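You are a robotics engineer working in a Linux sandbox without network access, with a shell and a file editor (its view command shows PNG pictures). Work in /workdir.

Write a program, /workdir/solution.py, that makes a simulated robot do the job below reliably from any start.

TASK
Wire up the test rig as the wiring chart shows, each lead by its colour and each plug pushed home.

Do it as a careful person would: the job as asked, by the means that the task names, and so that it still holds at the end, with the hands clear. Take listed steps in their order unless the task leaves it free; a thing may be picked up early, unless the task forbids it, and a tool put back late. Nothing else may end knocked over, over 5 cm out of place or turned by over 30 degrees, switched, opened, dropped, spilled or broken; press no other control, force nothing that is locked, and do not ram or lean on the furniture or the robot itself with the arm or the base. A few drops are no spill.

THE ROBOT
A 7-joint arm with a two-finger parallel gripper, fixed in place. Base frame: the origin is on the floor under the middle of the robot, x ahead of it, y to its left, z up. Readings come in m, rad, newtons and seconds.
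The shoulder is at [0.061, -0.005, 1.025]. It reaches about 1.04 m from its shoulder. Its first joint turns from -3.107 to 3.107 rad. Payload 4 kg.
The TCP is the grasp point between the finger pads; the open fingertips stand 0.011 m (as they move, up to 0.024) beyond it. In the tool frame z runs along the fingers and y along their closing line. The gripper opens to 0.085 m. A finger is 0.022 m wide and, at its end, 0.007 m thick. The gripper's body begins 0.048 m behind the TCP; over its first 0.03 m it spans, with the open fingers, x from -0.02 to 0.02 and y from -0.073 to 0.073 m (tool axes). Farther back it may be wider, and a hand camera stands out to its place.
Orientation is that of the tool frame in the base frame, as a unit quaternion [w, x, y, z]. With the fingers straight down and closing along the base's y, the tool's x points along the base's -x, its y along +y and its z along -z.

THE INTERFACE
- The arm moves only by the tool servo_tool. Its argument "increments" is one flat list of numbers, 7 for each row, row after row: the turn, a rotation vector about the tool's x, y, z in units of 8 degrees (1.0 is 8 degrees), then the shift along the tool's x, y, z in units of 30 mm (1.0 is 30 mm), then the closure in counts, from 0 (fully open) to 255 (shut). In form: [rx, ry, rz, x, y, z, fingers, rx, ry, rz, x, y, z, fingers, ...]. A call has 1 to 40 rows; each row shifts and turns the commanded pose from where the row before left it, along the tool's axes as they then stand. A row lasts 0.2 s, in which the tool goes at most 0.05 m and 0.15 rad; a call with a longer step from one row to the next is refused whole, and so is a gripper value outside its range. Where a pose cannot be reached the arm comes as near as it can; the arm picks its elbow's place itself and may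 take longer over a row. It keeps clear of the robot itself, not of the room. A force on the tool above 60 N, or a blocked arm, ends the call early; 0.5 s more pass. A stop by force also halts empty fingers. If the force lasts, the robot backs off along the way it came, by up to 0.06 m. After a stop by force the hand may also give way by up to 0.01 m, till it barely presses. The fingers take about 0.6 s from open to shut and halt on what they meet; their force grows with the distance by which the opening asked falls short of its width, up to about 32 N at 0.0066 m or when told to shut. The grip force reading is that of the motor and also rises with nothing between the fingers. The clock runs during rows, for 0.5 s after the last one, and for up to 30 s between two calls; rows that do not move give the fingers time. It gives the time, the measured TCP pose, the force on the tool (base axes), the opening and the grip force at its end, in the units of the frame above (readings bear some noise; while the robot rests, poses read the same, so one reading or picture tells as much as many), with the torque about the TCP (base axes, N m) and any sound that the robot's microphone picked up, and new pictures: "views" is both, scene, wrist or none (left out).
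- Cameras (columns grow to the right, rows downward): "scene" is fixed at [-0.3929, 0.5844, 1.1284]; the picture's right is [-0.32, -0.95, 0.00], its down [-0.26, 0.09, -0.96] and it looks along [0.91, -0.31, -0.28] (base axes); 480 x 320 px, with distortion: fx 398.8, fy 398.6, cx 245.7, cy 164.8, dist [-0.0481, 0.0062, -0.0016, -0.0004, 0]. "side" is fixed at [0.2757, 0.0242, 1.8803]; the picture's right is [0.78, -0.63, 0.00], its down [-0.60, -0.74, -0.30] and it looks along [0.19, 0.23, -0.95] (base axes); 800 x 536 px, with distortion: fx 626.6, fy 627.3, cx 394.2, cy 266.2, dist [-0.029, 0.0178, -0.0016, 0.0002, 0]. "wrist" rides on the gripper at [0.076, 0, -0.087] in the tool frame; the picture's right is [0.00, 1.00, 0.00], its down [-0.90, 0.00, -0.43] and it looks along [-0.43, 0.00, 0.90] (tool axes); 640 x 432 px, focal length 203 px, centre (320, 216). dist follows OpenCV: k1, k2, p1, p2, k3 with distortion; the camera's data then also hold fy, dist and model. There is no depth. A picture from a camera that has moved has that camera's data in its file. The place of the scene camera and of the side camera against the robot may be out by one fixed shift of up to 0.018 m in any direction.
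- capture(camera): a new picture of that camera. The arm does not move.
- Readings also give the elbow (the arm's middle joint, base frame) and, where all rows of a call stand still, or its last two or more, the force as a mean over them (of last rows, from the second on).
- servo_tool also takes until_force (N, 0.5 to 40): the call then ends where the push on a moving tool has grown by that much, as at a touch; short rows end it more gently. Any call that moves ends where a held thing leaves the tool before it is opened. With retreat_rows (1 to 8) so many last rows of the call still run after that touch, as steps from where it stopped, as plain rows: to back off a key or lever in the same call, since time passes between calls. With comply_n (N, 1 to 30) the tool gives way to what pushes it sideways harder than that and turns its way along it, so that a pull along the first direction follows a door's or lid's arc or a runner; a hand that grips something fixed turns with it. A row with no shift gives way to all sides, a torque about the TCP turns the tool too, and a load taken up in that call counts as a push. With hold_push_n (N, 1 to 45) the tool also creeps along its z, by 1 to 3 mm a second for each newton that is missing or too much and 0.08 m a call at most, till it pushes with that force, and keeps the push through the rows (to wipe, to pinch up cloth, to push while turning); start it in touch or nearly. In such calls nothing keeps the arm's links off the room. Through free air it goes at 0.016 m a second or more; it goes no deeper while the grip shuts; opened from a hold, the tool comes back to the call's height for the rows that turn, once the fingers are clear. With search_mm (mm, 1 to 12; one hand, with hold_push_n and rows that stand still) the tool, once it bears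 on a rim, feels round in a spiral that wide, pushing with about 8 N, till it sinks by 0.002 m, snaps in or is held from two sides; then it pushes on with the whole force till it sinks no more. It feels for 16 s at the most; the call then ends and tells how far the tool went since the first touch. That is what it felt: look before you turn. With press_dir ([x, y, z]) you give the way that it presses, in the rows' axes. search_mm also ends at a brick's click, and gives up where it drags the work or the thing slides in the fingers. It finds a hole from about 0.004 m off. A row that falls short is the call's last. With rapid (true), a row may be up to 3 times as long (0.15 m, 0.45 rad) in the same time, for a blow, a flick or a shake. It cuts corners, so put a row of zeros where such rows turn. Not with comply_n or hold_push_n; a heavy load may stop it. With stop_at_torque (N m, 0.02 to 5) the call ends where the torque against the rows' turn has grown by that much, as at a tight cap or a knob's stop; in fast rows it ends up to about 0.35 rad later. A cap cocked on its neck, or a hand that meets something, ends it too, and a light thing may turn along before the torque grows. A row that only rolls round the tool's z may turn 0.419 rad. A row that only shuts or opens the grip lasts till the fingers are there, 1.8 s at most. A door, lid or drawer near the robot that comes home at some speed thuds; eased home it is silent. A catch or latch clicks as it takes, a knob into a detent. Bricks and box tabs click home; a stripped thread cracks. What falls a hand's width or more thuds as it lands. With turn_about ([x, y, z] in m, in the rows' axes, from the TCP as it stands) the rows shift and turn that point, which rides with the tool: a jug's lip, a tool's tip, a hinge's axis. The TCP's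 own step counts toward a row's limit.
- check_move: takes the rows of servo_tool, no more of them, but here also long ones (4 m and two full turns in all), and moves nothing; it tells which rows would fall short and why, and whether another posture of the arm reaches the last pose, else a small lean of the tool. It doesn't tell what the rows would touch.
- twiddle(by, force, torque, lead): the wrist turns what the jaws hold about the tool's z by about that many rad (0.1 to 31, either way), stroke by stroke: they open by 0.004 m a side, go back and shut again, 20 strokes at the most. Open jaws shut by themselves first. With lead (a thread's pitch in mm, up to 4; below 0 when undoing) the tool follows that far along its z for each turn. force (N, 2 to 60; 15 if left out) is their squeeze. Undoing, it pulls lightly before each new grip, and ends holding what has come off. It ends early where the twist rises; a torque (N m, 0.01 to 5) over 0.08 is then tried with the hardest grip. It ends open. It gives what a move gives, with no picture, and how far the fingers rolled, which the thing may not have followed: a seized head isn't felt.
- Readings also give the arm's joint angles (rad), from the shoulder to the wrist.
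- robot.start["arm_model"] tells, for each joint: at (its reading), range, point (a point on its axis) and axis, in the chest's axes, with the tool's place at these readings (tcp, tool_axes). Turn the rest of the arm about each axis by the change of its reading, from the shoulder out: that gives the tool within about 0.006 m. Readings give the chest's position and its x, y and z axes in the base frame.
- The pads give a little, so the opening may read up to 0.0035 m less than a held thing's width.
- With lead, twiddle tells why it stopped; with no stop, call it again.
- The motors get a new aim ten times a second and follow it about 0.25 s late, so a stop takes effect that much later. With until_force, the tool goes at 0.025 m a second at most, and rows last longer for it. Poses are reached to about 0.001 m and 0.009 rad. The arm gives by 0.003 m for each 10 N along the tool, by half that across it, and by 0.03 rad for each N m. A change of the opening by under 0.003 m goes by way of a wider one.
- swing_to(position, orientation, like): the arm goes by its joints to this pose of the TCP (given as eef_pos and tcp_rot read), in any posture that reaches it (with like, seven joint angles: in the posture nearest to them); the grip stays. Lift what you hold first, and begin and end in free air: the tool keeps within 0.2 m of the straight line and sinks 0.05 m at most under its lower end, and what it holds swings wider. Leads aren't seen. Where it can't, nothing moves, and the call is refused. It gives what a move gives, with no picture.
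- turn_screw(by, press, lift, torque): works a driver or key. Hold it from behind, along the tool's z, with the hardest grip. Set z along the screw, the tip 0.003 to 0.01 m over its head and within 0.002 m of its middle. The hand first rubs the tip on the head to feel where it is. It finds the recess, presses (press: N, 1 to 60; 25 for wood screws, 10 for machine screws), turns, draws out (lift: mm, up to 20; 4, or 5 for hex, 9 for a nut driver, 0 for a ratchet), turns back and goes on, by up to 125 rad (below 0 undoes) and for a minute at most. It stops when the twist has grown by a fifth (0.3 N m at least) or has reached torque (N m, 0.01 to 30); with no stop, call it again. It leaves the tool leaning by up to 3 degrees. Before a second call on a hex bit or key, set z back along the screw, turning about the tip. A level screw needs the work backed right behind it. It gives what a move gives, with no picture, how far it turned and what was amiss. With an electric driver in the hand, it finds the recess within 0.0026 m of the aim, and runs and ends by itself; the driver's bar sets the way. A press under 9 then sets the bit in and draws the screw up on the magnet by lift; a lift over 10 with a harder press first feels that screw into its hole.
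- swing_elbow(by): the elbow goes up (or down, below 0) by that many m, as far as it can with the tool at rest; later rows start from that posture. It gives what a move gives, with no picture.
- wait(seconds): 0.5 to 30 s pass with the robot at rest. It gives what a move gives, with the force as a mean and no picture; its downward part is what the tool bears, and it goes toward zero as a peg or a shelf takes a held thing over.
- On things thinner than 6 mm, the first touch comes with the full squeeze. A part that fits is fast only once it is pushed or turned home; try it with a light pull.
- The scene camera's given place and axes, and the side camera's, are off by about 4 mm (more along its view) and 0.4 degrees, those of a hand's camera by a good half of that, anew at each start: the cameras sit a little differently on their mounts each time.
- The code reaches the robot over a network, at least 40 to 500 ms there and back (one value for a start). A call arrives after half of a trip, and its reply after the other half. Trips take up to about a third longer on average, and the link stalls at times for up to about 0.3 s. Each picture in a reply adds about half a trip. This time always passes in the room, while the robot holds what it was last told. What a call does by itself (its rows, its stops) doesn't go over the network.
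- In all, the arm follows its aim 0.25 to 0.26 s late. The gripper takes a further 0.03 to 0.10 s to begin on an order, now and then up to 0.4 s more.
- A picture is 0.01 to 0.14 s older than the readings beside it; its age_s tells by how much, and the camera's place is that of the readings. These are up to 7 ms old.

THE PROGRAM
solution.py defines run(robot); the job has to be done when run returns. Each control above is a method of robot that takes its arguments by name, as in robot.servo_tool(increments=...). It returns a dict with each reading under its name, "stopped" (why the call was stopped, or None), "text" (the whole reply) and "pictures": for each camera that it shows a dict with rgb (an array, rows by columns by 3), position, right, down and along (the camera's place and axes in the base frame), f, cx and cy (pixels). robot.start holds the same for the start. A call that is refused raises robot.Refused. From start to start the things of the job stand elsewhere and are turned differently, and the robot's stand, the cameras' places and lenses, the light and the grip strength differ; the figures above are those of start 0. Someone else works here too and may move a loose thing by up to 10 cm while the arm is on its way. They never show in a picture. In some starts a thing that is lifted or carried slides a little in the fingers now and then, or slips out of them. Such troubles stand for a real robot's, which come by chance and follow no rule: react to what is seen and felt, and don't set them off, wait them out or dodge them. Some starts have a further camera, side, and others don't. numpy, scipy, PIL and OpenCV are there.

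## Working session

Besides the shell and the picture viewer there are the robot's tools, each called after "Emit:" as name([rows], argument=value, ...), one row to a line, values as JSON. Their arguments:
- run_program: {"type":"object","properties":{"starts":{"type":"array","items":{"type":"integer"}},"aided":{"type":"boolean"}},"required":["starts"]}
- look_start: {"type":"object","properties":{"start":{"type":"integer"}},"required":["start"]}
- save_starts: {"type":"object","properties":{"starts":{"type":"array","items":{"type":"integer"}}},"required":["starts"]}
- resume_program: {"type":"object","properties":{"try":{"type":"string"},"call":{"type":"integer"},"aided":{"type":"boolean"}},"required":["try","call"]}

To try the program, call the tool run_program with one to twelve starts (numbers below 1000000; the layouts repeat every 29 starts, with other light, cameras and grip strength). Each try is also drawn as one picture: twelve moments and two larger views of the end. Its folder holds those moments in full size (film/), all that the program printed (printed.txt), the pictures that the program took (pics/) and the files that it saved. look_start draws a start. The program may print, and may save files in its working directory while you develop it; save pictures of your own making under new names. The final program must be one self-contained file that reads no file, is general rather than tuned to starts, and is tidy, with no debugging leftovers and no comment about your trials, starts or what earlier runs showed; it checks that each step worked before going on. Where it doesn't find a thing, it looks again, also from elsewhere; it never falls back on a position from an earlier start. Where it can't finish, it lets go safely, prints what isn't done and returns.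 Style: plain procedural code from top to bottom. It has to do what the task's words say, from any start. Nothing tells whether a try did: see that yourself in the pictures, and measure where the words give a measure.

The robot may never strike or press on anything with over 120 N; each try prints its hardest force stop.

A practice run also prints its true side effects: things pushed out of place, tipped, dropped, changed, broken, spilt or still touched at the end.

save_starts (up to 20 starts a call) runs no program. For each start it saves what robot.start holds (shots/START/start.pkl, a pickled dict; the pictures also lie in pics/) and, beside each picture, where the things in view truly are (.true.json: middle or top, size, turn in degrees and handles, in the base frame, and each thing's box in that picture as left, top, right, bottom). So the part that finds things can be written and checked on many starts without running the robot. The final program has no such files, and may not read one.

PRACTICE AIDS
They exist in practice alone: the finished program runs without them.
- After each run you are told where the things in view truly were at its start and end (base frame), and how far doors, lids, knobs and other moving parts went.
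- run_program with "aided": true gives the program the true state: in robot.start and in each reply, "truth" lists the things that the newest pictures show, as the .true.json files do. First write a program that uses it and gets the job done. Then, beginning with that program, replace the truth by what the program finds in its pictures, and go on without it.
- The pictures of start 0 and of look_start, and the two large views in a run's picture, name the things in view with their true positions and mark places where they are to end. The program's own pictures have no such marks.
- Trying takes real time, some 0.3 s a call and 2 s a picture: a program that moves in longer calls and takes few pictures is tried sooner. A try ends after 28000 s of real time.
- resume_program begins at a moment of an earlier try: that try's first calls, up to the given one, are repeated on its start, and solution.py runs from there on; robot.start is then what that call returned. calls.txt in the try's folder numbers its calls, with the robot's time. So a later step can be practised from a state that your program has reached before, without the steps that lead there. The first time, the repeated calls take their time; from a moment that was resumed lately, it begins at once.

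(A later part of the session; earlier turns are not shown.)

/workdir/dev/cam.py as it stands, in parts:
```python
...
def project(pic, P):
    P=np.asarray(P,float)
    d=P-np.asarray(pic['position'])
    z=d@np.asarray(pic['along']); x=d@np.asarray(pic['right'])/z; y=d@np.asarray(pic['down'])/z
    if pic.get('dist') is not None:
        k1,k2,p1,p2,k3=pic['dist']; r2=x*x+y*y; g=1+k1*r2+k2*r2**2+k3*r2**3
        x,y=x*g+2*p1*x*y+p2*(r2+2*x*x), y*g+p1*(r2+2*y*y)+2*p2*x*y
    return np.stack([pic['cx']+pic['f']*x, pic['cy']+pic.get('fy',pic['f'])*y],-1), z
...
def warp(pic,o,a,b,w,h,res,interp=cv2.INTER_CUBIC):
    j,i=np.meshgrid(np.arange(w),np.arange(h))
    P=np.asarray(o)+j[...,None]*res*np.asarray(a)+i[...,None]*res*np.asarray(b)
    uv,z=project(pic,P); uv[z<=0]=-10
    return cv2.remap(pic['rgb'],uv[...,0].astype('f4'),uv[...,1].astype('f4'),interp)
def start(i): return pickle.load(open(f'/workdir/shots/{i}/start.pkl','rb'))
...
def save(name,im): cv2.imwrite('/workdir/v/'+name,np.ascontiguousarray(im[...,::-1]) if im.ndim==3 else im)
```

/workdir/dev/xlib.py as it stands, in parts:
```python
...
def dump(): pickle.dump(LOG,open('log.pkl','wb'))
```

View /workdir/v/a.png

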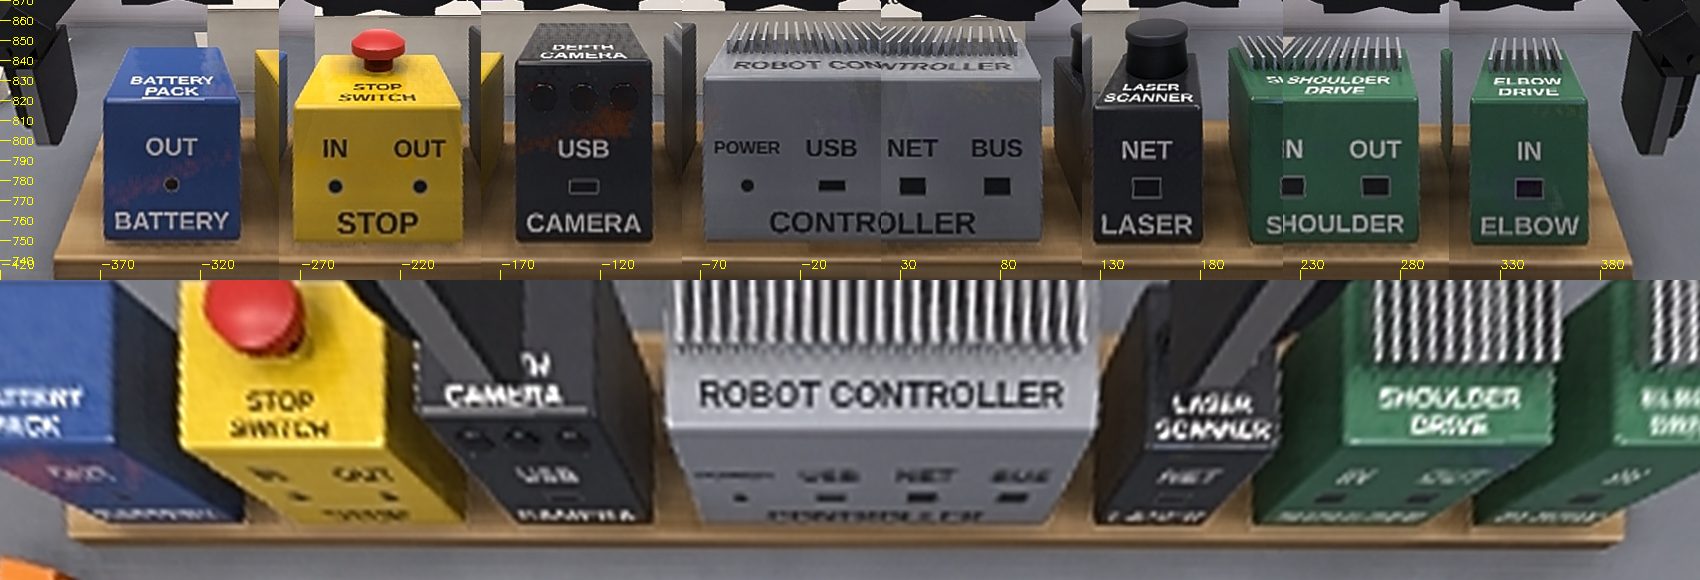

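```bash
cd /workdir/dev; cat > coarse.py <<'E'
from cam import *
import time
DEV=[('blue',-.337,.068,.082),('yellow',-.234,.084,.076),('green',.245,.084,.081),('green',.342,.058,.081)]
HUE={'blue':(222,18),'yellow':(49,10),'green':(150,28)}
def cmap(rgb,name):
    h=cv2.cvtColor(rgb.astype('f4')/255,cv2.COLOR_RGB2HSV)
    c,w=HUE[name]
    return ((np.abs((h[...,0]-c+180)%360-180)<w)&(h[...,1]>(0.45 if name!='green' else .3))&(h[...,2]>.1)).astype('f4')
def coarse(pics):
    res=.005
    X,Y=np.meshgrid(np.arange(-.2,1.2,res),np.arange(-1,1,res),indexing='ij')
    M={}
    for name in HUE:
        m=0
        for p in pics:
            uv,z=project(p,np.stack([X,Y,X*0+.805],-1)); uv[z<.02]=-9
            m=m+cv2.remap(cmap(p['rgb'],name),uv[...,0].astype('f4'),uv[...,1].astype('f4'),cv2.INTER_LINEAR)
        M[name]=cv2.GaussianBlur(m,(0,0),.02/res)
    best=(-1,)
    for yaw in np.radians(np.arange(-90,91,1.)):
        n=np.array([np.cos(yaw),np.sin(yaw)]);u=np.array([n[1],-n[0]])
        s=0
        for name,uc,w,h in DEV:
            d=(u*uc+n*.025)/res
            s=s+np.sqrt(cv2.warpAffine(M[name],np.array([[1,0,-d[1]],[0,1,-d[0]]]),M[name].shape[::-1]))
        k=np.unravel_index(s.argmax(),s.shape)
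        if s[k]>best[0]: best=(s[k],X[k],Y[k],yaw)
    return best
if __name__=='__main__':
    out=[];R={}
    for i in range(29):
        s=start(i);P=s['pictures']
        a=coarse([P['side']]);b=coarse([P['scene'],P['wrist']])
        R[i]=a[1:]
        n=np.array([np.cos(a[3]),np.sin(a[3]),0]);u=np.array([n[1],-n[0],0]);o=np.array([a[1],a[2],0])
        sh=np.array([.06,0,0])-o
        print(i,np.round(a[:3],3),round(np.degrees(a[3])),'|',np.round(b[:3],3),round(np.degrees(b[3])),'| shoulder in rig',np.round([sh@u,sh@n],3))
        out.append(warp(P['side'],o+[0,0,.81]-u*.45+n*.11,u,-n,600,100,.0015,cv2.INTER_LINEAR))
    pickle.dump(R,open('rigs.pkl','wb'))
    out.append(out[0]*0)
    save('a.png',np.vstack([np.hstack(out[k:k+3]) for k in range(0,30,3)]))
E
time python3 coarse.py
```

```text
0 [3.133 0.6   0.34 ] 43 | [3.752 0.605 0.325] 44 | shoulder in rig [-0.12  -0.627]
1 [ 3.126  0.565 -0.09 ] 0 | [ 4.279  0.55  -0.075] -1 | shoulder in rig [-0.09  -0.505]
2 [3.081 0.53  0.405] 44 | [3.893 0.54  0.365] 48 | shoulder in rig [-0.035 -0.619]
3 [ 2.983  0.57  -0.09 ] -1 | [ 4.607  0.545 -0.1  ] 0 | shoulder in rig [-0.081 -0.511]
4 [3.211 0.57  0.37 ] 42 | [4.889 0.56  0.355] 47 | shoulder in rig [-0.066 -0.627]
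5 [3.19  0.465 0.41 ] 44 | [4.647 0.455 0.405] 43 | shoulder in rig [ 0.014 -0.576]
6 [ 2.757  0.56  -0.04 ] -1 | [ 3.475  0.57  -0.045] 0 | shoulder in rig [-0.031 -0.501]
7 [3.025 0.555 0.445] 44 | [3.652 0.57  0.39 ] 48 | shoulder in rig [-0.024 -0.665]
8 [2.833 0.56  0.29 ] 44 | [4.024 0.56  0.275] 45 | shoulder in rig [-0.139 -0.561]
9 [2.588 0.49  0.375] 43 | [3.227 0.5   0.35 ] 47 | shoulder in rig [-0.019 -0.57 ]
10 [1.973 0.855 0.57 ] 75 | [4.407 0.49  0.415] 47 | shoulder in rig [-0.62  -0.756]
11 [2.735 0.56  0.365] 43 | [4.327 0.56  0.355] 47 | shoulder in rig [-0.074 -0.615]
12 [2.703 0.585 0.36 ] 44 | [4.705 0.565 0.365] 45 | shoulder in rig [-0.106 -0.628]
13 [ 1.619  0.715 -0.13 ] 37 | [ 4.707  0.555 -0.14 ] 0 | shoulder in rig [-0.498 -0.445]
14 [2.239 0.495 0.365] 43 | [4.347 0.495 0.375] 46 | shoulder in rig [-0.03  -0.567]
15 [ 2.991  0.665 -0.1  ] -1 | [ 4.966  0.655 -0.09 ] 1 | shoulder in rig [-0.089 -0.607]
16 [2.985 0.525 0.335] 44 | [4.469 0.52  0.32 ] 45 | shoulder in rig [-0.082 -0.567]
17 [3.172 0.455 0.415] 44 | [4.032 0.465 0.365] 47 | shoulder in rig [ 0.024 -0.572]
18 [ 2.595  0.56  -0.045] -2 | [ 3.453  0.555 -0.04 ] -1 | shoulder in rig [-0.028 -0.501]
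19 [ 2.16   0.57  -0.235] -2 | [ 3.459  0.57  -0.255] 0 | shoulder in rig [-0.217 -0.518]
20 [ 1.421  0.69  -0.09 ] -90 | [4.111 0.59  0.33 ] 45 | shoulder in rig [ 0.63 -0.09]
21 [2.729 0.49  0.375] 43 | [4.628 0.495 0.37 ] 45 | shoulder in rig [-0.019 -0.57 ]
22 [2.819 0.61  0.265] 42 | [3.842 0.61  0.26 ] 44 | shoulder in rig [-0.171 -0.586]
23 [2.72  0.575 0.28 ] 44 | [4.922 0.56  0.285] 45 | shoulder in rig [-0.156 -0.565]
24 [1.414 0.785 0.42 ] -4 | [3.5   0.545 0.4  ] 45 | shoulder in rig [ 0.47  -0.694]
25 [2.264 0.605 0.315] 43 | [4.493 0.59  0.315] 46 | shoulder in rig [-0.141 -0.613]
26 [ 3.184  0.555 -0.185] -2 | [ 4.235  0.545 -0.2  ] 2 | shoulder in rig [-0.168 -0.501]
27 [2.957 0.525 0.345] 44 | [3.74 0.54 0.28] 46 | shoulder in rig [-0.075 -0.574]
28 [2.934 0.51  0.42 ] 44 | [4.092 0.495 0.42 ] 47 | shoulder in rig [-0.01  -0.615]
real	0m15.452s
user	0m22.535s
sys	0m3.377s
```

View /workdir/v/a.png

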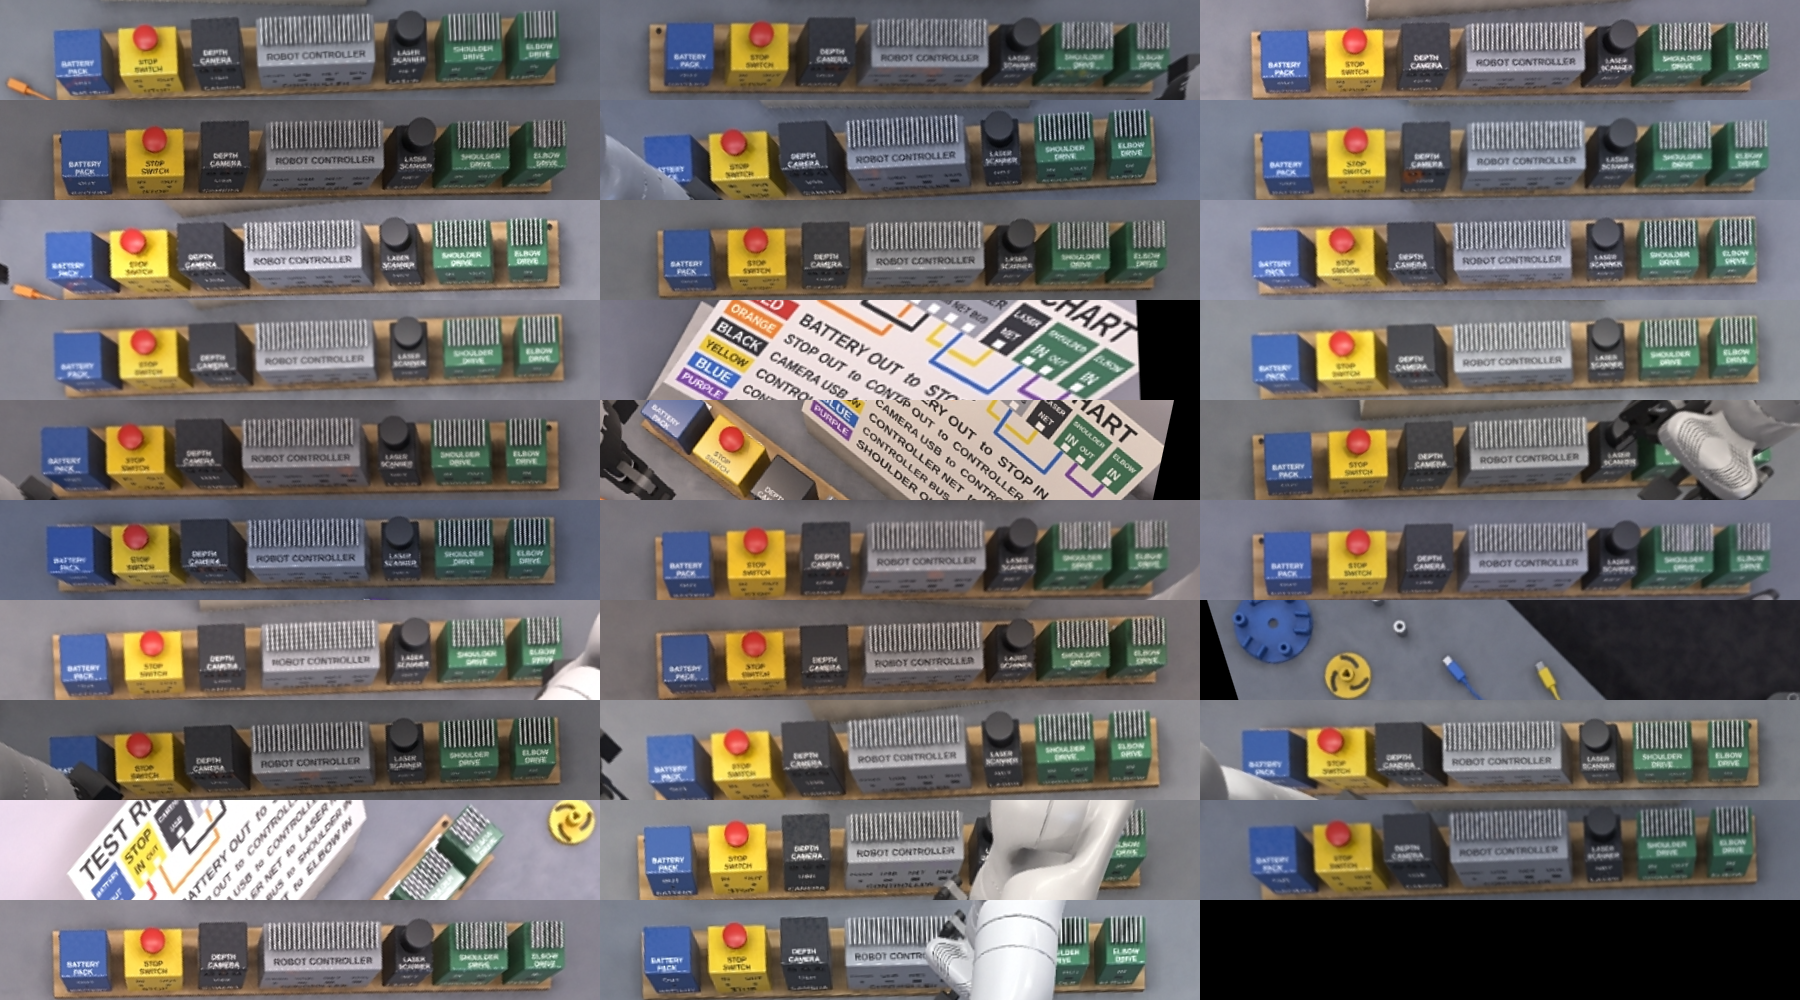

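```bash
cd /workdir
cat > dev/xlib.py <<'E'
import numpy as np, pickle, time
from scipy.spatial.transform import Rotation as Rot
UP=np.array([0,0,1.])
def pose(r):
    w,x,y,z=r['tcp_rot']; return np.array(r['eef_pos'],float), Rot.from_quat([x,y,z,w]).as_matrix()
def quat(R):
    x,y,z,w=Rot.from_matrix(R).as_quat(); return [float(w),float(x),float(y),float(z)]
def orient(yaw,tilt=0.):
    yaw,tilt=np.radians([yaw,tilt])
    n=np.array([np.cos(yaw),np.sin(yaw),0]); z=n*np.sin(tilt)-UP*np.cos(tilt); x=n*np.cos(tilt)+UP*np.sin(tilt)
    return np.stack([x,np.cross(z,x),z],1)
def rows_to(p,R,p1,R1,g,step=0.04,turn=0.13):
    rv=Rot.from_matrix(R.T@R1).as_rotvec()
    n=int(max(1,np.ceil(np.linalg.norm(p1-p)/step),np.ceil(np.linalg.norm(rv)/turn)))
    out=[];Rk=R
    for k in range(n):
        out.append([*(rv/n/np.radians(8)),*(Rk.T@(p1-p)/n/0.03),g]); Rk=Rk@Rot.from_rotvec(rv/n).as_matrix()
    return out
S={'g':0}
def servo(robot,rows,**kw):
    r=robot.servo_tool(increments=[float(v) for row in rows for v in row],**kw); S['r']=r; return r
def rep(tag,r):
    p,R=pose(r);p1,R1=S['c']
    print(tag,np.round(p,4),'err',np.round((p-p1)*1000,1),np.round(np.degrees(Rot.from_matrix(R@R1.T).as_rotvec()),1),r['stopped'],r['wrist_force'],r['opening'],r['finger_force'],r['time'],{k:v for k,v in r.items() if k not in KNOWN})
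KNOWN=['stopped', 'text', 'time', 'eef_pos', 'tcp_rot', 'wrist_force', 'moment', 'opening', 'finger_force', 'joint angles', 'elbow', "joints allow a turn about the tool's z of", 'chest position', 'chest axes', 'pictures','truth']
def go(robot,p1,R1=None,g=None,step=0.04,hold=0,**kw):
    if g is not None: S['g']=g
    g=S['g']
    p,R=S['c']; R1=R if R1 is None else R1; p1=np.array(p1,float); rows=rows_to(p,R,p1,R1,g,step)+[[0]*6+[g]]*hold
    while len(rows)>40: servo(robot,rows[:40]); rows=rows[40:]
    r=servo(robot,rows,**kw); S['c']=(p1,R1); rep('go',r)
    if r['stopped']: S['c']=pose(r)
    return r
def swing(robot,p,R,like):
    r=robot.swing_to(position=[float(v) for v in p],orientation=quat(R),like=like); S['r']=r; S['c']=(np.array(p,float),R); rep('swing',r); print(r['joint angles']); return r
LOG=[]
def snap(robot,name,cam='wrist'):
    r=robot.capture(camera=cam); LOG.append((name,r['pictures'][cam],{k:v for k,v in S['r'].items() if k!='pictures'})); return r
def dump(): pickle.dump(LOG,open('log.pkl','wb'))
E
cat > dev/x2.py <<'E'
def run(robot):
    t=time.time()
    swing(robot,[0.40,-0.1,1.05],orient(0),[-0.28,0.2,0,1.6,0,1.3,0])
    snap(robot,'high')
    k=0
    for p,yaw,tilt in [((.44,.2,.81),0,35),((.44,.12,.81),-30,30),((.44,.05,.81),-70,15),((.44,-.05,.81),-90,10),((.44,-.2,.81),-90,25),((.44,-.3,.81),-50,35),((.44,-.4,.81),0,45),((.44,-.42,.81),40,30),((.44,-.3,.81),90,15),((.44,-.15,.81),90,15),((.44,0,.81),90,25),((.47,0,.81),0,25),((.47,-.15,.81),0,25)]:
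        go(robot,p,orient(yaw,tilt),hold=1); snap(robot,f'c{k}'); k+=1
    # orange plug at (0.449,0.004), pointing at -105 deg
    yaw=-105;d=np.array([np.cos(np.radians(yaw)),np.sin(np.radians(yaw)),0]);R=orient(yaw,25)
    c=np.array([.449,.004,.747])
    go(robot,c+[0,0,.1],R,g=150)
    snap(robot,'p0')
    tip=c-d*0.014+[0,0,-.0055]   # the lowest corner of the shut fingers
    tcp=tip-R@np.array([-.011,0,.024])
    go(robot,tcp+[0,0,.02],hold=1);snap(robot,'p1')
    go(robot,tcp+[0,0,-.006],until_force=3,step=.003);snap(robot,'p2')
    p,_=pose(S['r']);print('touch',p-tcp)
    go(robot,S['c'][0]+[0,0,.003],hold=1)
    go(robot,S['c'][0],g=255,hold=3);snap(robot,'p3')
    go(robot,S['c'][0]+[0,0,.05],hold=1);snap(robot,'p4')
    go(robot,[.48,-.054,.80],orient(0,25),hold=1);snap(robot,'p5');snap(robot,'scene','scene')
    dump(); print(time.time()-t)
E
cat dev/xlib.py dev/x2.py > solution.py
```

```text
(no output)
```

Emit:
run_program(starts=[3])

```text
start 3: the program ran to its end; ended at 51 s after 42 calls; force stops 0; side effects: rig orange lead b is still touched; picture: runs/004_start3/film.png
truly, at the start (base frame, m): red lead middle [0.386, 0.069, 0.743]; red plug middle [0.408, 0.226, 0.747], turned -8.0 degrees; red plug middle [0.363, -0.088, 0.747], turned 172.0 degrees; orange lead middle [0.489, 0.158, 0.743]; orange plug middle [0.529, 0.311, 0.747], turned -15.0 degrees; orange plug middle [0.449, 0.004, 0.747], turned 165.0 degrees; black lead middle [0.338, 0.206, 0.743]; black plug middle [0.343, 0.365, 0.746], turned -2.0 degrees; black plug middle [0.332, 0.048, 0.746], turned 178.0 degrees; yellow lead middle [0.387, -0.328, 0.743]; yellow plug middle [0.366, -0.169, 0.747], turned 8.0 degrees; yellow plug middle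 [0.408, -0.487, 0.747], turned -172.0 degrees; blue lead middle [0.284, -0.264, 0.743]; blue plug middle [0.28, -0.104, 0.747], turned 2.0 degrees; blue plug middle [0.289, -0.425, 0.747], turned -178.0 degrees; purple lead middle [0.478, -0.279, 0.743]
truly, at the end (base frame, m): red lead middle [0.386, 0.069, 0.743]; red plug middle [0.408, 0.226, 0.747], turned -8.0 degrees; red plug middle [0.363, -0.088, 0.747], turned 172.0 degrees; orange lead middle [0.435, 0.054, 0.754]; orange plug middle [0.478, 0.199, 0.747], turned -25.0 degrees; orange plug middle [0.494, -0.054, 0.778], turned -91.0 degrees; black lead middle [0.338, 0.206, 0.743]; black plug middle [0.343, 0.365, 0.746], turned -2.0 degrees; black plug middle [0.332, 0.048, 0.746], turned 178.0 degrees; yellow lead middle [0.387, -0.328, 0.743]; yellow plug middle [0.366, -0.169, 0.747], turned 8.0 degrees; yellow plug middle [0.408, -0.487, 0.747], turned -172.0 degrees; blue lead middle [0.284, -0.264, 0.743]; blue plug middle [0.28, -0.104, 0.747], turned 2.0 degrees; blue plug middle [0.289, -0.425, 0.747], turned -178.0 degrees; purple lead middle [0.478, -0.279, 0.743]
4] err [-1.7  1.6  1.4] [ 0.1 -0.  -0.1] None [-0.8, 0.0, 0.2] 0.0852 0.1 11.3 {}
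go [0.4388 0.1201 0.8115] err [-1.2  0.1  1.5] [ 0.  -0.  -0.1] None [0.2, 0.6, -0.2] 0.0852 0.1 13.1 {}
go [0.4407 0.0499 0.8094] err [ 0.7 -0.1 -0.6] [ 0.1 -0.1 -0. ] None [0.4, 1.0, -0.6] 0.0852 0.0 15.2 {}
go [ 0.4384 -0.0505  0.8115] err [-1.6 -0.5  1.5] [-0.1  0.   0.1] None [-1.0, 0.1, 0.3] 0.0852 0.1 16.7 {}
go [ 0.4384 -0.201   0.8128] err [-1.6 -1.   2.8] [ 0.2  0.  -0. ] None [0.6, -0.5, 0.6] 0.0852 0.1 18.3 {}
go [ 0.4398 -0.3001  0.8102] err [-0.2 -0.1  0.2] [ 0.1 -0.1  0. ] None [0.2, 0.6, 0.1] 0.0852 0.1 20.4 {}
go [ 0.4396 -0.4013  0.8099] err [-0.4 -1.3 -0.1] [ 0.  -0.2  0. ] None [-0.8, -0.1, 0.8] 0.0852 0.0 22.7 {}
go [ 0.4401 -0.4218  0.8101] err [ 0.1 -1.8  0.1] [0.1 0.1 0.2] None [-0.7, 0.6, -0.1] 0.0852 0.0 24.7 {}
go [ 0.4408 -0.3012  0.811 ] err [ 0.8 -1.2  1. ] [ 0.1  0.  -0.2] None [-0.5, -0.2, -1.0] 0.0852 0.0 27.0 {}
go [ 0.4358 -0.1488  0.8105] err [-4.2  1.2  0.5] [ 0.  -0.1  0.2] None [1.3, -0.4, 0.4] 0.0852 0.0 28.6 {}
go [0.4376 0.0011 0.8127] err [-2.4  1.1  2.7] [0.2 0.1 0. ] None [0.7, 0.9, -0.3] 0.0852 0.2 30.3 {}
go [4.698e-01 5.000e-04 8.103e-01] err [-0.2  0.5  0.3] [ 0.1 -0.2 -0.1] None [0.5, 0.5, 0.5] 0.0852 0.1 33.8 {}
go [ 0.4682 -0.1494  0.8097] err [-1.8  0.6 -0.3] [ 0.1 -0.2 -0.1] None [-0.3, 1.0, -0.1] 0.0852 0.1 35.6 {}
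go [0.4472 0.0022 0.8463] err [-1.8 -1.8 -0.7] [-0.2  0.1  0.3] None [0.4, -0.4, -0.3] 0.035 0.1 39.3 {}
go [0.4506 0.0167 0.7881] err [-2.1 -1.   0.2] [-0.1 -0.   0.3] None [-0.8, 0.1, 0.6] 0.035 0.0 40.5 {}
go [0.4511 0.0173 0.7657] err [-1.6 -0.4  3.8] [ 0.  -0.   0.3] stopped in row 9: the force on the tool changed by as much as was asked; the commanded pose now lies on the row's line, as far along as the tool got [0.4, 0.4, -0.2] 0.035 0.0 43.2 {'stopped in row 9': "the force on the tool changed by as much as was asked; the commanded pose now lies on the row's line, as far along as the tool got"}
touch [-0.00156836 -0.0003905  -0.00220019]
go [0.4514 0.0171 0.7681] err [ 0.3 -0.2 -0.6] [-0.2  0.   0. ] None [-0.4, 0.2, -0.4] 0.035 0.1 44.2 {}
go [0.4514 0.0172 0.7681] err [ 0.3 -0.1 -0.6] [-0.2  0.   0. ] None [0.7, -0.4, -0.1] 0.0137 32.9 46.0 {'mean force': [0.06, -0.04, 0.1]}
go [0.4525 0.0189 0.8172] err [ 1.4  1.6 -1.5] [-0.2  0.   0. ] None [0.0, 0.1, 0.5] 0.0137 33.1 47.3 {}
go [ 0.4808 -0.0542  0.7988] err [ 0.8 -0.2 -1.2] [-0.1  0.2 -0.1] None [0.1, 0.5, 0.0] 0.0137 33.2 51.2 {}
73.66756200790405
```

```bash
cd /workdir/dev; head -3 ../runs/004_start3/printed.txt; python3 -c "
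from cam import *
from xlib import *
L=pickle.load(open('../runs/004_start3/log.pkl','rb'))
for n,p,r in L[:-1]:
    P,R=pose(r)
    print(n,np.round(R.T@(p['position']-P)*1000,1),r['joint angles'])
D={n:p['rgb'] for n,p,r in L}
save('a.png',np.vstack([np.hstack([D['c3'],D['c6']]),np.hstack([D['p0'],D['p5']]),np.hstack([cv2.resize(D['p5'][150:366,160:480],None,fx=2,fy=2,interpolation=cv2.INTER_CUBIC),cv2.resize(D['scene'][60:276,130:450],None,fx=2,fy=2,interpolation=cv2.INTER_CUBIC)])]))
"
```

```text
swing [ 0.4    -0.1     1.0495] err [ 0.   0.  -0.5] [-0.1  0.2  0. ] None [0.1, -0.6, -0.5] 0.0852 0.1 7.8 {}
[-0.466, 0.133, -0.204, 1.71, 0.03, 1.306, 0.257]
go [0.4383 0.2016 0.8114] err [-1.7  1.6  1.4] [ 0.1 -0.  -0.1] None [-0.8, 0.0, 0.2] 0.0852 0.1 11.3 {}
high [ 76.2   0.3 -86.7] [-0.466, 0.133, -0.204, 1.71, 0.03, 1.306, 0.257]
c0 [ 75.7   0.1 -86.5] [1.396, 0.737, 0.864, 2.412, 0.387, -0.288, -1.21]
c1 [ 75.8   0.1 -86.4] [1.236, 0.674, 0.78, 2.309, 0.216, 0.089, -1.37]
c2 [ 76.   -0.5 -86.7] [0.737, 0.599, 0.557, 2.094, -0.093, 0.501, -1.405]
c3 [ 76.1  -0.1 -86.4] [0.38, 0.578, 0.52, 2.075, -0.194, 0.55, -1.34]
c4 [ 75.9  -0.5 -86.7] [0.307, 0.693, 0.714, 2.072, -0.035, 0.394, -1.285]
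c5 [ 75.8  -0.4 -86.6] [-0.119, 0.674, 0.604, 2.32, 0.421, -0.387, -0.81]
c6 [ 75.8   0.3 -86.3] [-0.857, 0.857, 0.499, 1.927, 1.497, -1.061, -0.611]
c7 [ 76.    0.4 -86.5] [-0.812, 0.991, 0.583, 1.323, 2.136, -1.347, -0.771]
c8 [ 75.4   0.6 -87. ] [-0.459, 0.859, 0.581, 1.503, 2.501, -1.192, -0.323]
c9 [ 75.2   0.7 -87. ] [-0.168, 0.696, 0.569, 1.873, 2.44, -0.967, -0.415]
c10 [ 75.5   0.5 -86.8] [-0.021, 0.653, 0.445, 2.016, 2.274, -0.944, -0.487]
c11 [ 76.   -0.  -86.8] [0.361, 0.525, 0.485, 2.409, 0.911, -0.307, -0.932]
c12 [ 76.3   0.1 -86.7] [-0.141, 0.564, 0.482, 2.293, 1.417, -0.466, -0.99]
p0 [ 75.8  -0.4 -86.7] [0.672, 0.658, 0.56, 1.861, 0.082, 0.897, -2.066]
p1 [ 75.9  -0.5 -86.8] [0.67, 0.785, 0.522, 1.866, 0.03, 0.78, -2.094]
p2 [ 75.7  -0.7 -86.6] [0.648, 0.831, 0.489, 1.869, 0.033, 0.731, -2.117]
p3 [ 76.   -0.5 -86.5] [0.648, 0.826, 0.49, 1.869, 0.035, 0.737, -2.117]
p4 [ 75.7  -0.9 -86.4] [0.674, 0.726, 0.525, 1.845, 0.059, 0.855, -2.101]
p5 [ 76.1   0.1 -86.6] [0.283, 0.613, 0.637, 2.361, 1.164, -0.464, -1.038]
```

View /workdir/v/a.png

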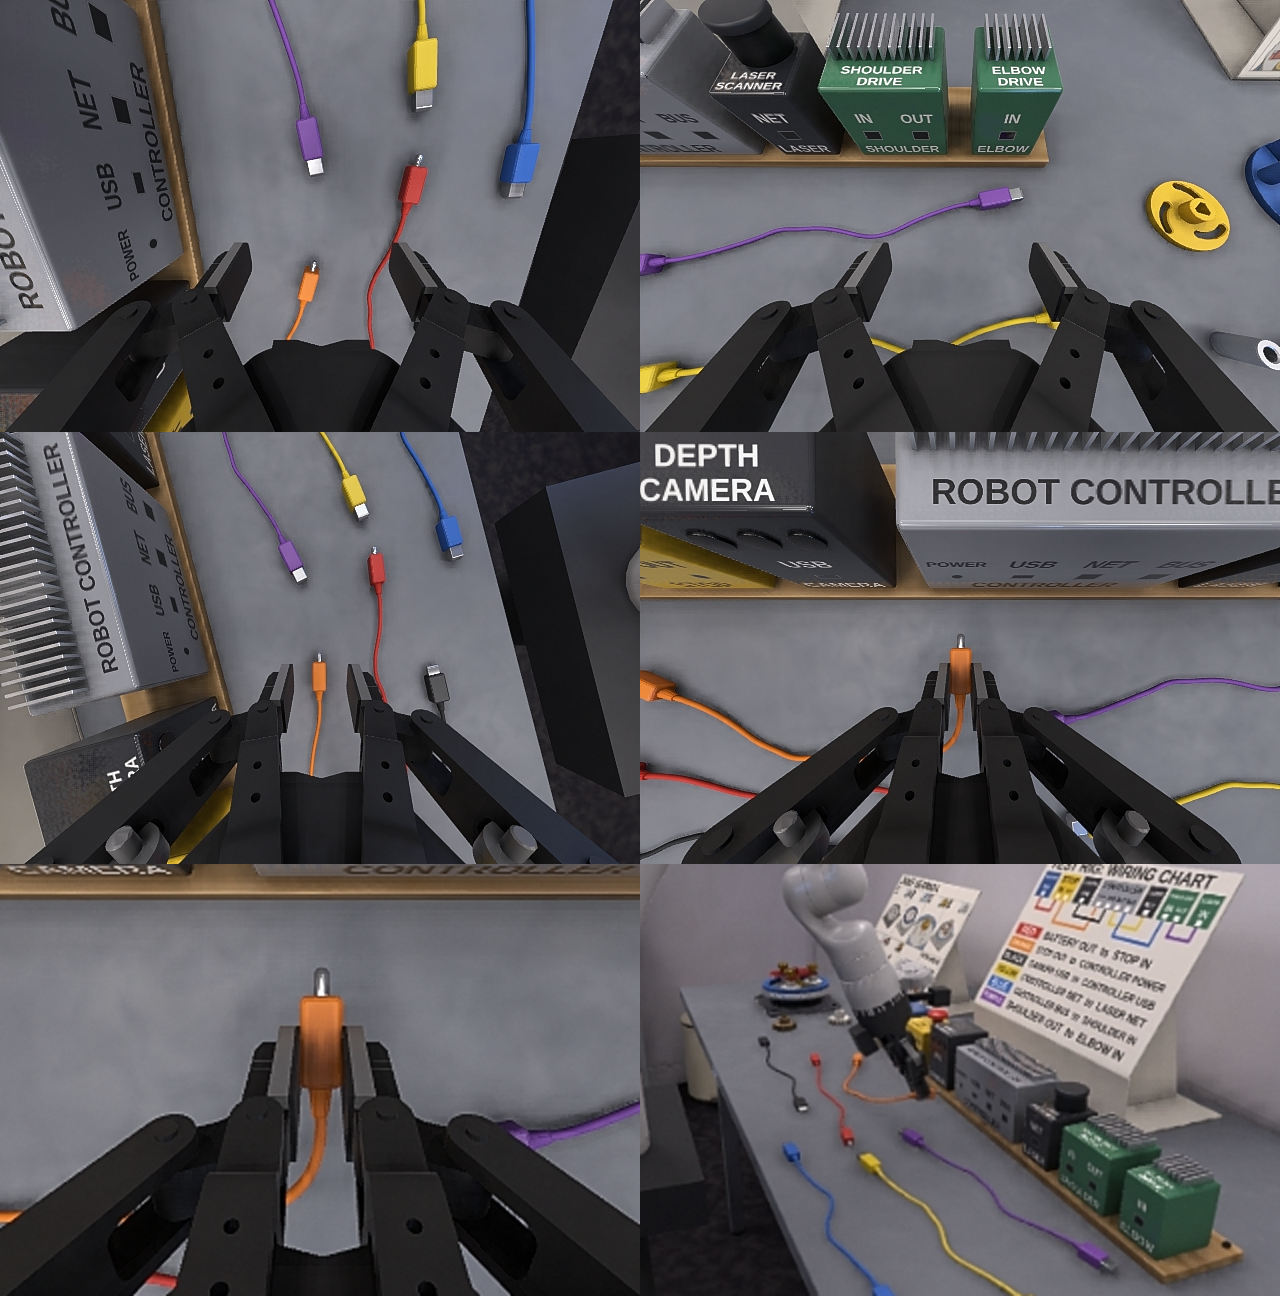

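```bash
cd /workdir/dev; cat > ba.py <<'E'
from cam import *
from xlib import *
from scipy.optimize import least_squares
U=np.array([-337,-255,-213,-131,-49,-7,35,77,151,224,266,342])/1000
KIND='bbbuburrrrrr'
SIZE={'b':(.0065,.0065),'u':(.013,.0055),'r':(.0127,.009)}
RES=.00025
def frame(x):
    n=np.array([np.cos(x[3]),np.sin(x[3]),0]);u=np.array([n[1],-n[0],0]);return np.array(x[:3]),u,n
def fix(p,e):
    C=np.stack([p['right'],p['down'],p['along']],1); q=dict(p)
    q['position']=p['position']+C@e[:3]; C=C@Rot.from_rotvec(e[3:6]).as_matrix()
    q['right'],q['down'],q['along']=C.T
    if len(e)>6:q['f']=p['f']*(1+e[6])
    return q
def templ(kind):
    w,h=SIZE[kind]; a,b=np.meshgrid(np.arange(-int((w/2+.0035)/RES),int((w/2+.0035)/RES)+1)*RES,np.arange(-int((h/2+.0035)/RES),int((h/2+.0035)/RES)+1)*RES)
    d=np.hypot(a,b)-w/2 if kind=='b' else np.maximum(abs(a)-w/2,abs(b)-h/2)
    st=lambda d:1/(1+np.exp(d/.0003))
    t1=st(d);t2=st(d-.001)-t1
    t1=t1-t1.mean();t1/=np.linalg.norm(t1);t2=t2-t2.mean();t2-=t1*(t1*t2).sum();t2/=np.linalg.norm(t2)
    return t1.astype('f4'),t2.astype('f4')
TP={k:templ(k) for k in SIZE}
def find(p,c,u,kind,reach):
    t1,t2=TP[kind];m=int(reach/RES);H,W=t1.shape[0]+2*m,t1.shape[1]+2*m
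    o=c-u*(W-1)/2*RES+UP*(H-1)/2*RES
    im=warp(p,o,u,-UP,W,H,RES).astype('f4').mean(2)
    c1=cv2.matchTemplate(im,t1,cv2.TM_CCORR);c2=cv2.matchTemplate(im,t2,cv2.TM_CCORR)
    one=np.ones_like(t1);v=cv2.matchTemplate(im*im,one,cv2.TM_CCORR)-cv2.matchTemplate(im,one,cv2.TM_CCORR)**2/one.size
    ex=np.minimum(c1,0)**2+np.maximum(c2,0)**2
    s=ex/(v+one.size*4)
    i,j=np.unravel_index(s.argmax(),s.shape)
    if min(i,j)==0 or max(i,j)==2*m: return None
    di=(s[i-1,j]-s[i+1,j])/2/(s[i-1,j]+s[i+1,j]-2*s[i,j]);dj=(s[i,j-1]-s[i,j+1])/2/(s[i,j-1]+s[i,j+1]-2*s[i,j])
    return c+u*(j+dj-m)*RES-UP*(i+di-m)*RES,s[i,j],im
def observe(V,x,e,reach,U=U):
    o,u,n=frame(x);obs=[]
    for vi,p in enumerate(V):
        q=fix(p,e)
        for k in range(12):
            c=o+u*U[k];uv,z=project(q,np.array([c,c+u*.001,c+UP*.001]))
            if z[0]<.03 or not(15<uv[0,0]<625 and 15<uv[0,1]<417):continue
            J=np.linalg.svd(uv[1:]-uv[0])[1]
            if J[1]<.4:continue
            f=find(q,c,u,KIND[k],reach)
            if f and f[1]>.55: obs.append((vi,k,project(q,f[0])[0],f[1],J))
    return obs
def solve(V,obs,x,e,freeU=False,U=U):
    def res(v):
        o,u,n=frame(v[:4]);Q=[fix(p,v[4:11]) for p in V];UU=U+(v[11:] if freeU else 0)
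        r=[project(Q[vi],o+u*UU[k])[0]-uv for vi,k,uv,_,_ in obs]
        return np.r_[np.ravel(r),v[4:7]/.003*.3,v[7:10]/.005*.3,v[10]/FS*.3,v[11:]/.003*.3]
    s=least_squares(res,np.r_[x,e,np.zeros(12*freeU)],loss='soft_l1',f_scale=.4,x_scale=.001)
    return s.x,s.fun[:2*len(obs)].reshape(-1,2),np.sqrt(np.diag(np.linalg.inv(s.jac.T@s.jac)))*.3
FS=1e-5
if __name__=='__main__':
    V=[p for n,p,r in pickle.load(open('../runs/004_start3/log.pkl','rb')) if n[0]=='c' or n in('p0','p5')]
    V+=[p for n,p,r in pickle.load(open('../runs/003_start3/log.pkl','rb')) if n[0] in 'ab']
    x=np.array([.5555,-.1027,.7775,0]);e=np.zeros(7)
    for reach,FS in ((.006,1e-5),(.003,1e-5),(.003,.01)):
        obs=observe(V,x,e,reach);v,r,sd=solve(V,obs,x,e,True);x,e=v[:4],v[4:11]
        print(len(obs),np.round(v*1000,2),np.sqrt((r**2).mean()),np.median(abs(r)),'\n sd',np.round(sd*1000,2)[:11])
    print(np.round((U+v[11:])*1000,2))
    for vi in range(len(V)):
        m=[k for k,o in enumerate(obs) if o[0]==vi]
        if m: print(vi,[obs[k][1] for k in m],np.round(r[m].mean(0),2),np.round(r[m].std(0),2),np.round(min(obs[k][3] for k in m),2))
E
python3 ba.py
```

```text
128 [ 5.5520e+02 -1.0167e+02  7.8186e+02 -6.6000e-01 -3.2000e-01  2.7400e+00
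 -2.5500e+00 -1.2600e+00  3.0300e+00 -3.8000e-01 -0.0000e+00  7.9000e-01
  7.2000e-01  6.9000e-01 -2.1000e-01 -2.8000e-01 -2.2000e-01 -1.9000e-01
 -2.1000e-01 -2.5000e-01 -2.9000e-01 -3.1000e-01 -2.3000e-01] 0.6821362581618499 0.27272158477391883 
 sd [0.05 0.87 0.11 0.19 0.09 0.12 0.11 0.53 0.35 0.24 0.01]
151 [ 5.5520e+02 -1.0165e+02  7.8187e+02 -3.9000e-01 -2.1000e-01  2.7600e+00
 -2.5700e+00 -1.1600e+00  2.6800e+00 -5.9000e-01 -0.0000e+00  8.3000e-01
  7.5000e-01  6.9000e-01 -2.4000e-01 -3.0000e-01 -2.4000e-01 -2.3000e-01
 -2.1000e-01 -2.4000e-01 -2.7000e-01 -2.8000e-01 -2.4000e-01] 0.6512398252959163 0.2554914471030827 
 sd [0.04 0.87 0.11 0.17 0.08 0.1  0.1  0.49 0.32 0.22 0.01]
151 [ 5.5518e+02 -1.0165e+02  7.8190e+02 -3.7000e-01 -2.1000e-01  2.7800e+00
 -2.2700e+00 -1.1200e+00  2.6900e+00 -6.0000e-01 -2.2100e+00  8.3000e-01
  7.5000e-01  7.0000e-01 -2.3000e-01 -3.0000e-01 -2.4000e-01 -2.3000e-01
 -2.0000e-01 -2.5000e-01 -2.8000e-01 -2.8000e-01 -2.2000e-01] 0.6512100129527603 0.2567113316553957 
 sd [0.05 0.87 0.11 0.17 0.08 0.1  0.28 0.49 0.32 0.22 1.88]
[-336.17 -254.25 -212.3  -131.23  -49.3    -7.24   34.77   76.8   150.75
  223.72  265.72  341.78]
0 [0, 1, 2, 3] [-0.27 -0.34] [0.06 0.06] 0.75
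1 [0, 1, 2, 3, 4] [ 0.11 -0.26] [0.08 0.11] 0.71
2 [2, 3, 4] [ 0.23 -0.16] [0.07 0.07] 0.72
3 [4, 5, 6, 7] [-0.56 -0.56] [0.32 0.71] 0.62
4 [5, 7, 8, 9, 10] [ 0.12 -0.21] [0.05 0.06] 0.57
5 [6, 7, 8, 9, 10, 11] [-0.35  0.55] [0.46 0.35] 0.79
6 [6, 7, 8, 9, 10, 11] [-0.4   0.21] [0.69 0.14] 0.62
7 [9, 10, 11] [0.04 0.51] [0.03 0.04] 0.85
8 [7, 8, 9, 11] [-0.51 -0.14] [0.18 0.02] 0.57
9 [4, 5, 6, 7, 8] [-0.18 -0.11] [0.07 0.13] 0.72
10 [1, 2, 3, 5] [-0.09  0.25] [0.21 0.24] 0.68
11 [2, 3, 4, 5, 6] [0.17 0.08] [0.14 0.04] 0.72
12 [4, 5, 6, 7, 8] [0.35 0.14] [0.07 0.04] 0.72
13 [4, 5, 6, 7] [-0.71  0.08] [0.12 0.15] 0.96
14 [4, 5, 6] [ 0.08 -0.38] [0.08 0.04] 0.93
15 [0, 1, 2, 3] [ 0.32 -0.58] [0.32 0.12] 0.75
16 [0, 1, 2, 3, 4, 5] [0.06 0.18] [0.11 0.05] 0.79
17 [0, 1, 2, 3, 4, 5, 6, 7] [1.55 0.09] [0.37 0.14] 0.84
18 [1, 2, 3, 4, 5, 6, 7, 8, 9] [ 1.47 -0.32] [0.46 0.05] 0.75
19 [3, 4, 5, 6, 7, 8, 9, 10] [-0.3  -0.04] [0.12 0.1 ] 0.8
20 [4, 5, 6, 7, 8, 9, 10, 11] [1.11 0.67] [0.25 0.04] 0.79
21 [6, 7, 8, 9, 10, 11] [-0.01  0.1 ] [0.13 0.07] 0.75
22 [7, 8, 9, 10, 11] [1.4  1.03] [0.55 0.07] 0.79
23 [8, 9, 10, 11] [-0.41  0.12] [0.11 0.03] 0.61
24 [6, 7, 8, 9, 10, 11] [-0.25 -0.04] [0.21 0.15] 0.6
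25 [4, 5, 6, 8, 9, 10] [-0.14 -0.17] [0.12 0.1 ] 0.8
26 [2, 3, 6, 7, 8] [-0.07 -0.4 ] [0.05 0.12] 0.74
27 [0, 1, 2, 4, 5, 6] [-1.95  0.41] [0.43 0.03] 0.79
28 [0, 1, 2, 3] [ 0.18 -0.48] [0.15 0.08] 0.68
```

```bash
cd /workdir
tail -3 runs/004_start3/calls.txt; cat > dev/x3.py <<'E'
def settle(robot,p1,R1,tol=.0003):
    for k in range(5):
        p,R=pose(S['r'])
        if np.linalg.norm(p-p1)<tol:break
        rows=rows_to(p,R,p1,R1,S['g'])+[[0]*6+[S['g']]]*2
        r=servo(robot,rows);S['c']=(p1,R1);rep('settle',r)
def run(robot):
    S['r']=robot.start;S['c']=pose(robot.start);S['g']=255
    R=orient(0,25)
    p=np.array([.4808+.030,-.0525,.7988+.004])
    go(robot,p,R,hold=2)
    for k in range(2): r=robot.wait(seconds=.5);S['r']=r;rep('wait',r)
    settle(robot,p,R)
    snap(robot,'i0')
    for k in range(1,22):
        r=go(robot,p+[k*.001,0,0],hold=2)
        print('   ',r['moment'])
        if r['wrist_force'][0]<-25:break
    snap(robot,'i1')
    p=S['c'][0]
    for k in range(1,9):
        r=go(robot,p+[-k*.001,0,0],hold=2)
    snap(robot,'i2')
    dump()
E
cat dev/xlib.py dev/x3.py > solution.py
```

```text
40 51.2 s servo_tool
41 51.3 s capture
42 51.4 s capture
```

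Emit:
resume_program(try="004_start3", call=40)

```text
start 3: the program ran to its end; ended at 95 s after 40 calls; force stops 0; side effects: rig orange lead b is still touched; picture: runs/005_start3/film.png
truly, at the start (base frame, m): red lead middle [0.386, 0.069, 0.743]; red plug middle [0.408, 0.226, 0.747], turned -8.0 degrees; red plug middle [0.363, -0.088, 0.747], turned 172.0 degrees; orange lead middle [0.489, 0.158, 0.743]; orange plug middle [0.529, 0.311, 0.747], turned -15.0 degrees; orange plug middle [0.449, 0.004, 0.747], turned 165.0 degrees; black lead middle [0.338, 0.206, 0.743]; black plug middle [0.343, 0.365, 0.746], turned -2.0 degrees; black plug middle [0.332, 0.048, 0.746], turned 178.0 degrees; yellow lead middle [0.387, -0.328, 0.743]; yellow plug middle [0.366, -0.169, 0.747], turned 8.0 degrees; yellow plug middle [0.408, -0.487, 0.747], turned -172.0 degrees; blue lead middle [0.284, -0.264, 0.743]; blue plug middle [0.28, -0.104, 0.747], turned 2.0 degrees; blue plug middle [0.289, -0.425, 0.747], turned -178.0 degrees; purple lead middle [0.478, -0.279, 0.743]
truly, at the end (base frame, m): red lead middle [0.386, 0.069, 0.743]; red plug middle [0.408, 0.226, 0.747], turned -8.0 degrees; red plug middle [0.363, -0.088, 0.747], turned 172.0 degrees; orange lead middle [0.459, 0.05, 0.756]; orange plug middle [0.477, 0.197, 0.747], turned -21.0 degrees; orange plug middle [0.54, -0.052, 0.782], turned -90.0 degrees; black lead middle [0.338, 0.206, 0.743]; black plug middle [0.343, 0.365, 0.746], turned -2.0 degrees; black plug middle [0.332, 0.048, 0.746], turned 178.0 degrees; yellow lead middle [0.387, -0.328, 0.743]; yellow plug middle [0.366, -0.169, 0.747], turned 8.0 degrees; yellow plug middle [0.408, -0.487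, 0.747], turned -172.0 degrees; blue lead middle [0.284, -0.264, 0.743]; blue plug middle [0.28, -0.104, 0.747], turned 2.0 degrees; blue plug middle [0.289, -0.425, 0.747], turned -178.0 degrees; purple lead middle [0.478, -0.279, 0.743]
[-4.94, 1.83, 0.24]}
    [0.04, 0.14, 0.04]
go [ 0.5212 -0.052   0.8032] err [-3.6  0.5  0.4] [-0.1 -0.1 -0. ] None [-6.4, 2.7, 1.7] 0.0141 32.6 76.9 {'mean force': [-6.49, 2.58, 0.36]}
    [0.06, 0.12, 0.06]
go [ 0.5221 -0.0518  0.8032] err [-3.7  0.7  0.4] [-0.2  0.  -0. ] None [-8.2, 1.7, 1.4] 0.0141 32.6 78.1 {'mean force': [-8.66, 2.17, 1.56]}
    [0.04, 0.1, 0.02]
go [ 0.5223 -0.0518  0.8032] err [-4.5  0.7  0.4] [-0.2  0.  -0. ] None [-9.2, 2.4, 1.6] 0.0141 33.3 79.2 {'mean force': [-8.98, 1.66, 1.81]}
    [0.05, 0.12, 0.07]
go [ 0.5242 -0.0518  0.8029] err [-3.6  0.7  0.1] [-0.1 -0.2 -0. ] None [-8.4, 2.2, 2.2] 0.0141 33.2 80.4 {'mean force': [-8.33, 2.25, 2.87]}
    [0.04, 0.07, 0.07]
go [ 0.5253 -0.052   0.8032] err [-3.5  0.5  0.4] [-0.1 -0.1 -0.1] None [-8.7, 1.5, 1.7] 0.0141 33.4 81.6 {'mean force': [-8.04, 1.4, 1.48], 'heard': 'snap'}
    [0.04, 0.12, 0.09]
go [ 0.5253 -0.052   0.8032] err [-4.5  0.5  0.4] [-0.1 -0.1 -0.1] None [-7.9, 2.3, 1.7] 0.0141 33.2 82.7 {'mean force': [-8.06, 1.84, 1.6]}
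    [0.07, 0.1, 0.11]
go [ 0.5265 -0.0517  0.8032] err [-4.3  0.8  0.4] [-0.1 -0.1 -0.1] None [-7.6, 1.3, 1.6] 0.0141 33.1 83.9 {'mean force': [-8.04, 1.73, 1.48]}
    [0.02, 0.13, 0.04]
go [ 0.5266 -0.0517  0.8032] err [-5.2  0.8  0.4] [-0.1 -0.1 -0. ] None [-7.8, 1.4, 2.1] 0.0141 32.5 85.1 {'mean force': [-9.35, 2.0, 1.98]}
    [0.01, 0.11, 0.06]
go [ 0.5266 -0.0517  0.8032] err [-4.2  0.8  0.4] [-0.2 -0.1 -0.2] None [-7.8, 0.9, 0.4] 0.0141 32.9 86.3 {'mean force': [-7.76, 1.4, 1.0]}
go [ 0.5265 -0.0518  0.8031] err [-3.3  0.7  0.3] [-0.1 -0.1 -0. ] None [-4.9, 2.1, 0.5] 0.0141 33.0 87.5 {'mean force': [-5.22, 1.79, 0.42]}
go [ 0.5265 -0.0518  0.8031] err [-2.3  0.7  0.3] [-0.1 -0.1 -0. ] None [-6.4, 1.8, -0.6] 0.0141 32.3 88.7 {'mean force': [-5.26, 1.89, 0.62]}
go [ 0.5265 -0.0517  0.803 ] err [-1.3  0.8  0.2] [-0.2 -0.3 -0. ] None [-1.0, 0.6, -0.6] 0.0141 32.4 89.8 {'mean force': [-1.57, 0.46, -0.75]}
go [ 0.5264 -0.0518  0.803 ] err [-0.4  0.7  0.2] [-0.1 -0.4 -0. ] None [1.5, 1.7, -0.6] 0.0141 32.9 91.0 {'mean force': [1.13, 2.1, -0.92]}
go [ 0.5264 -0.0518  0.8029] err [0.6 0.7 0.1] [-0.1 -0.5  0.1] None [1.3, 1.0, 1.3] 0.0141 33.5 92.2 {'mean force': [1.89, 1.39, 0.97]}
go [ 0.5264 -0.0519  0.8029] err [1.6 0.6 0.1] [-0.1 -0.5  0.1] None [2.6, 2.9, -1.2] 0.0141 32.9 93.3 {'mean force': [3.25, 2.88, -0.85]}
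go [ 0.5264 -0.0519  0.8029] err [2.6 0.6 0.1] [-0.1 -0.5  0.1] None [5.0, 2.3, -1.4] 0.0141 32.7 94.5 {'mean force': [4.9, 2.17, -1.71]}
```

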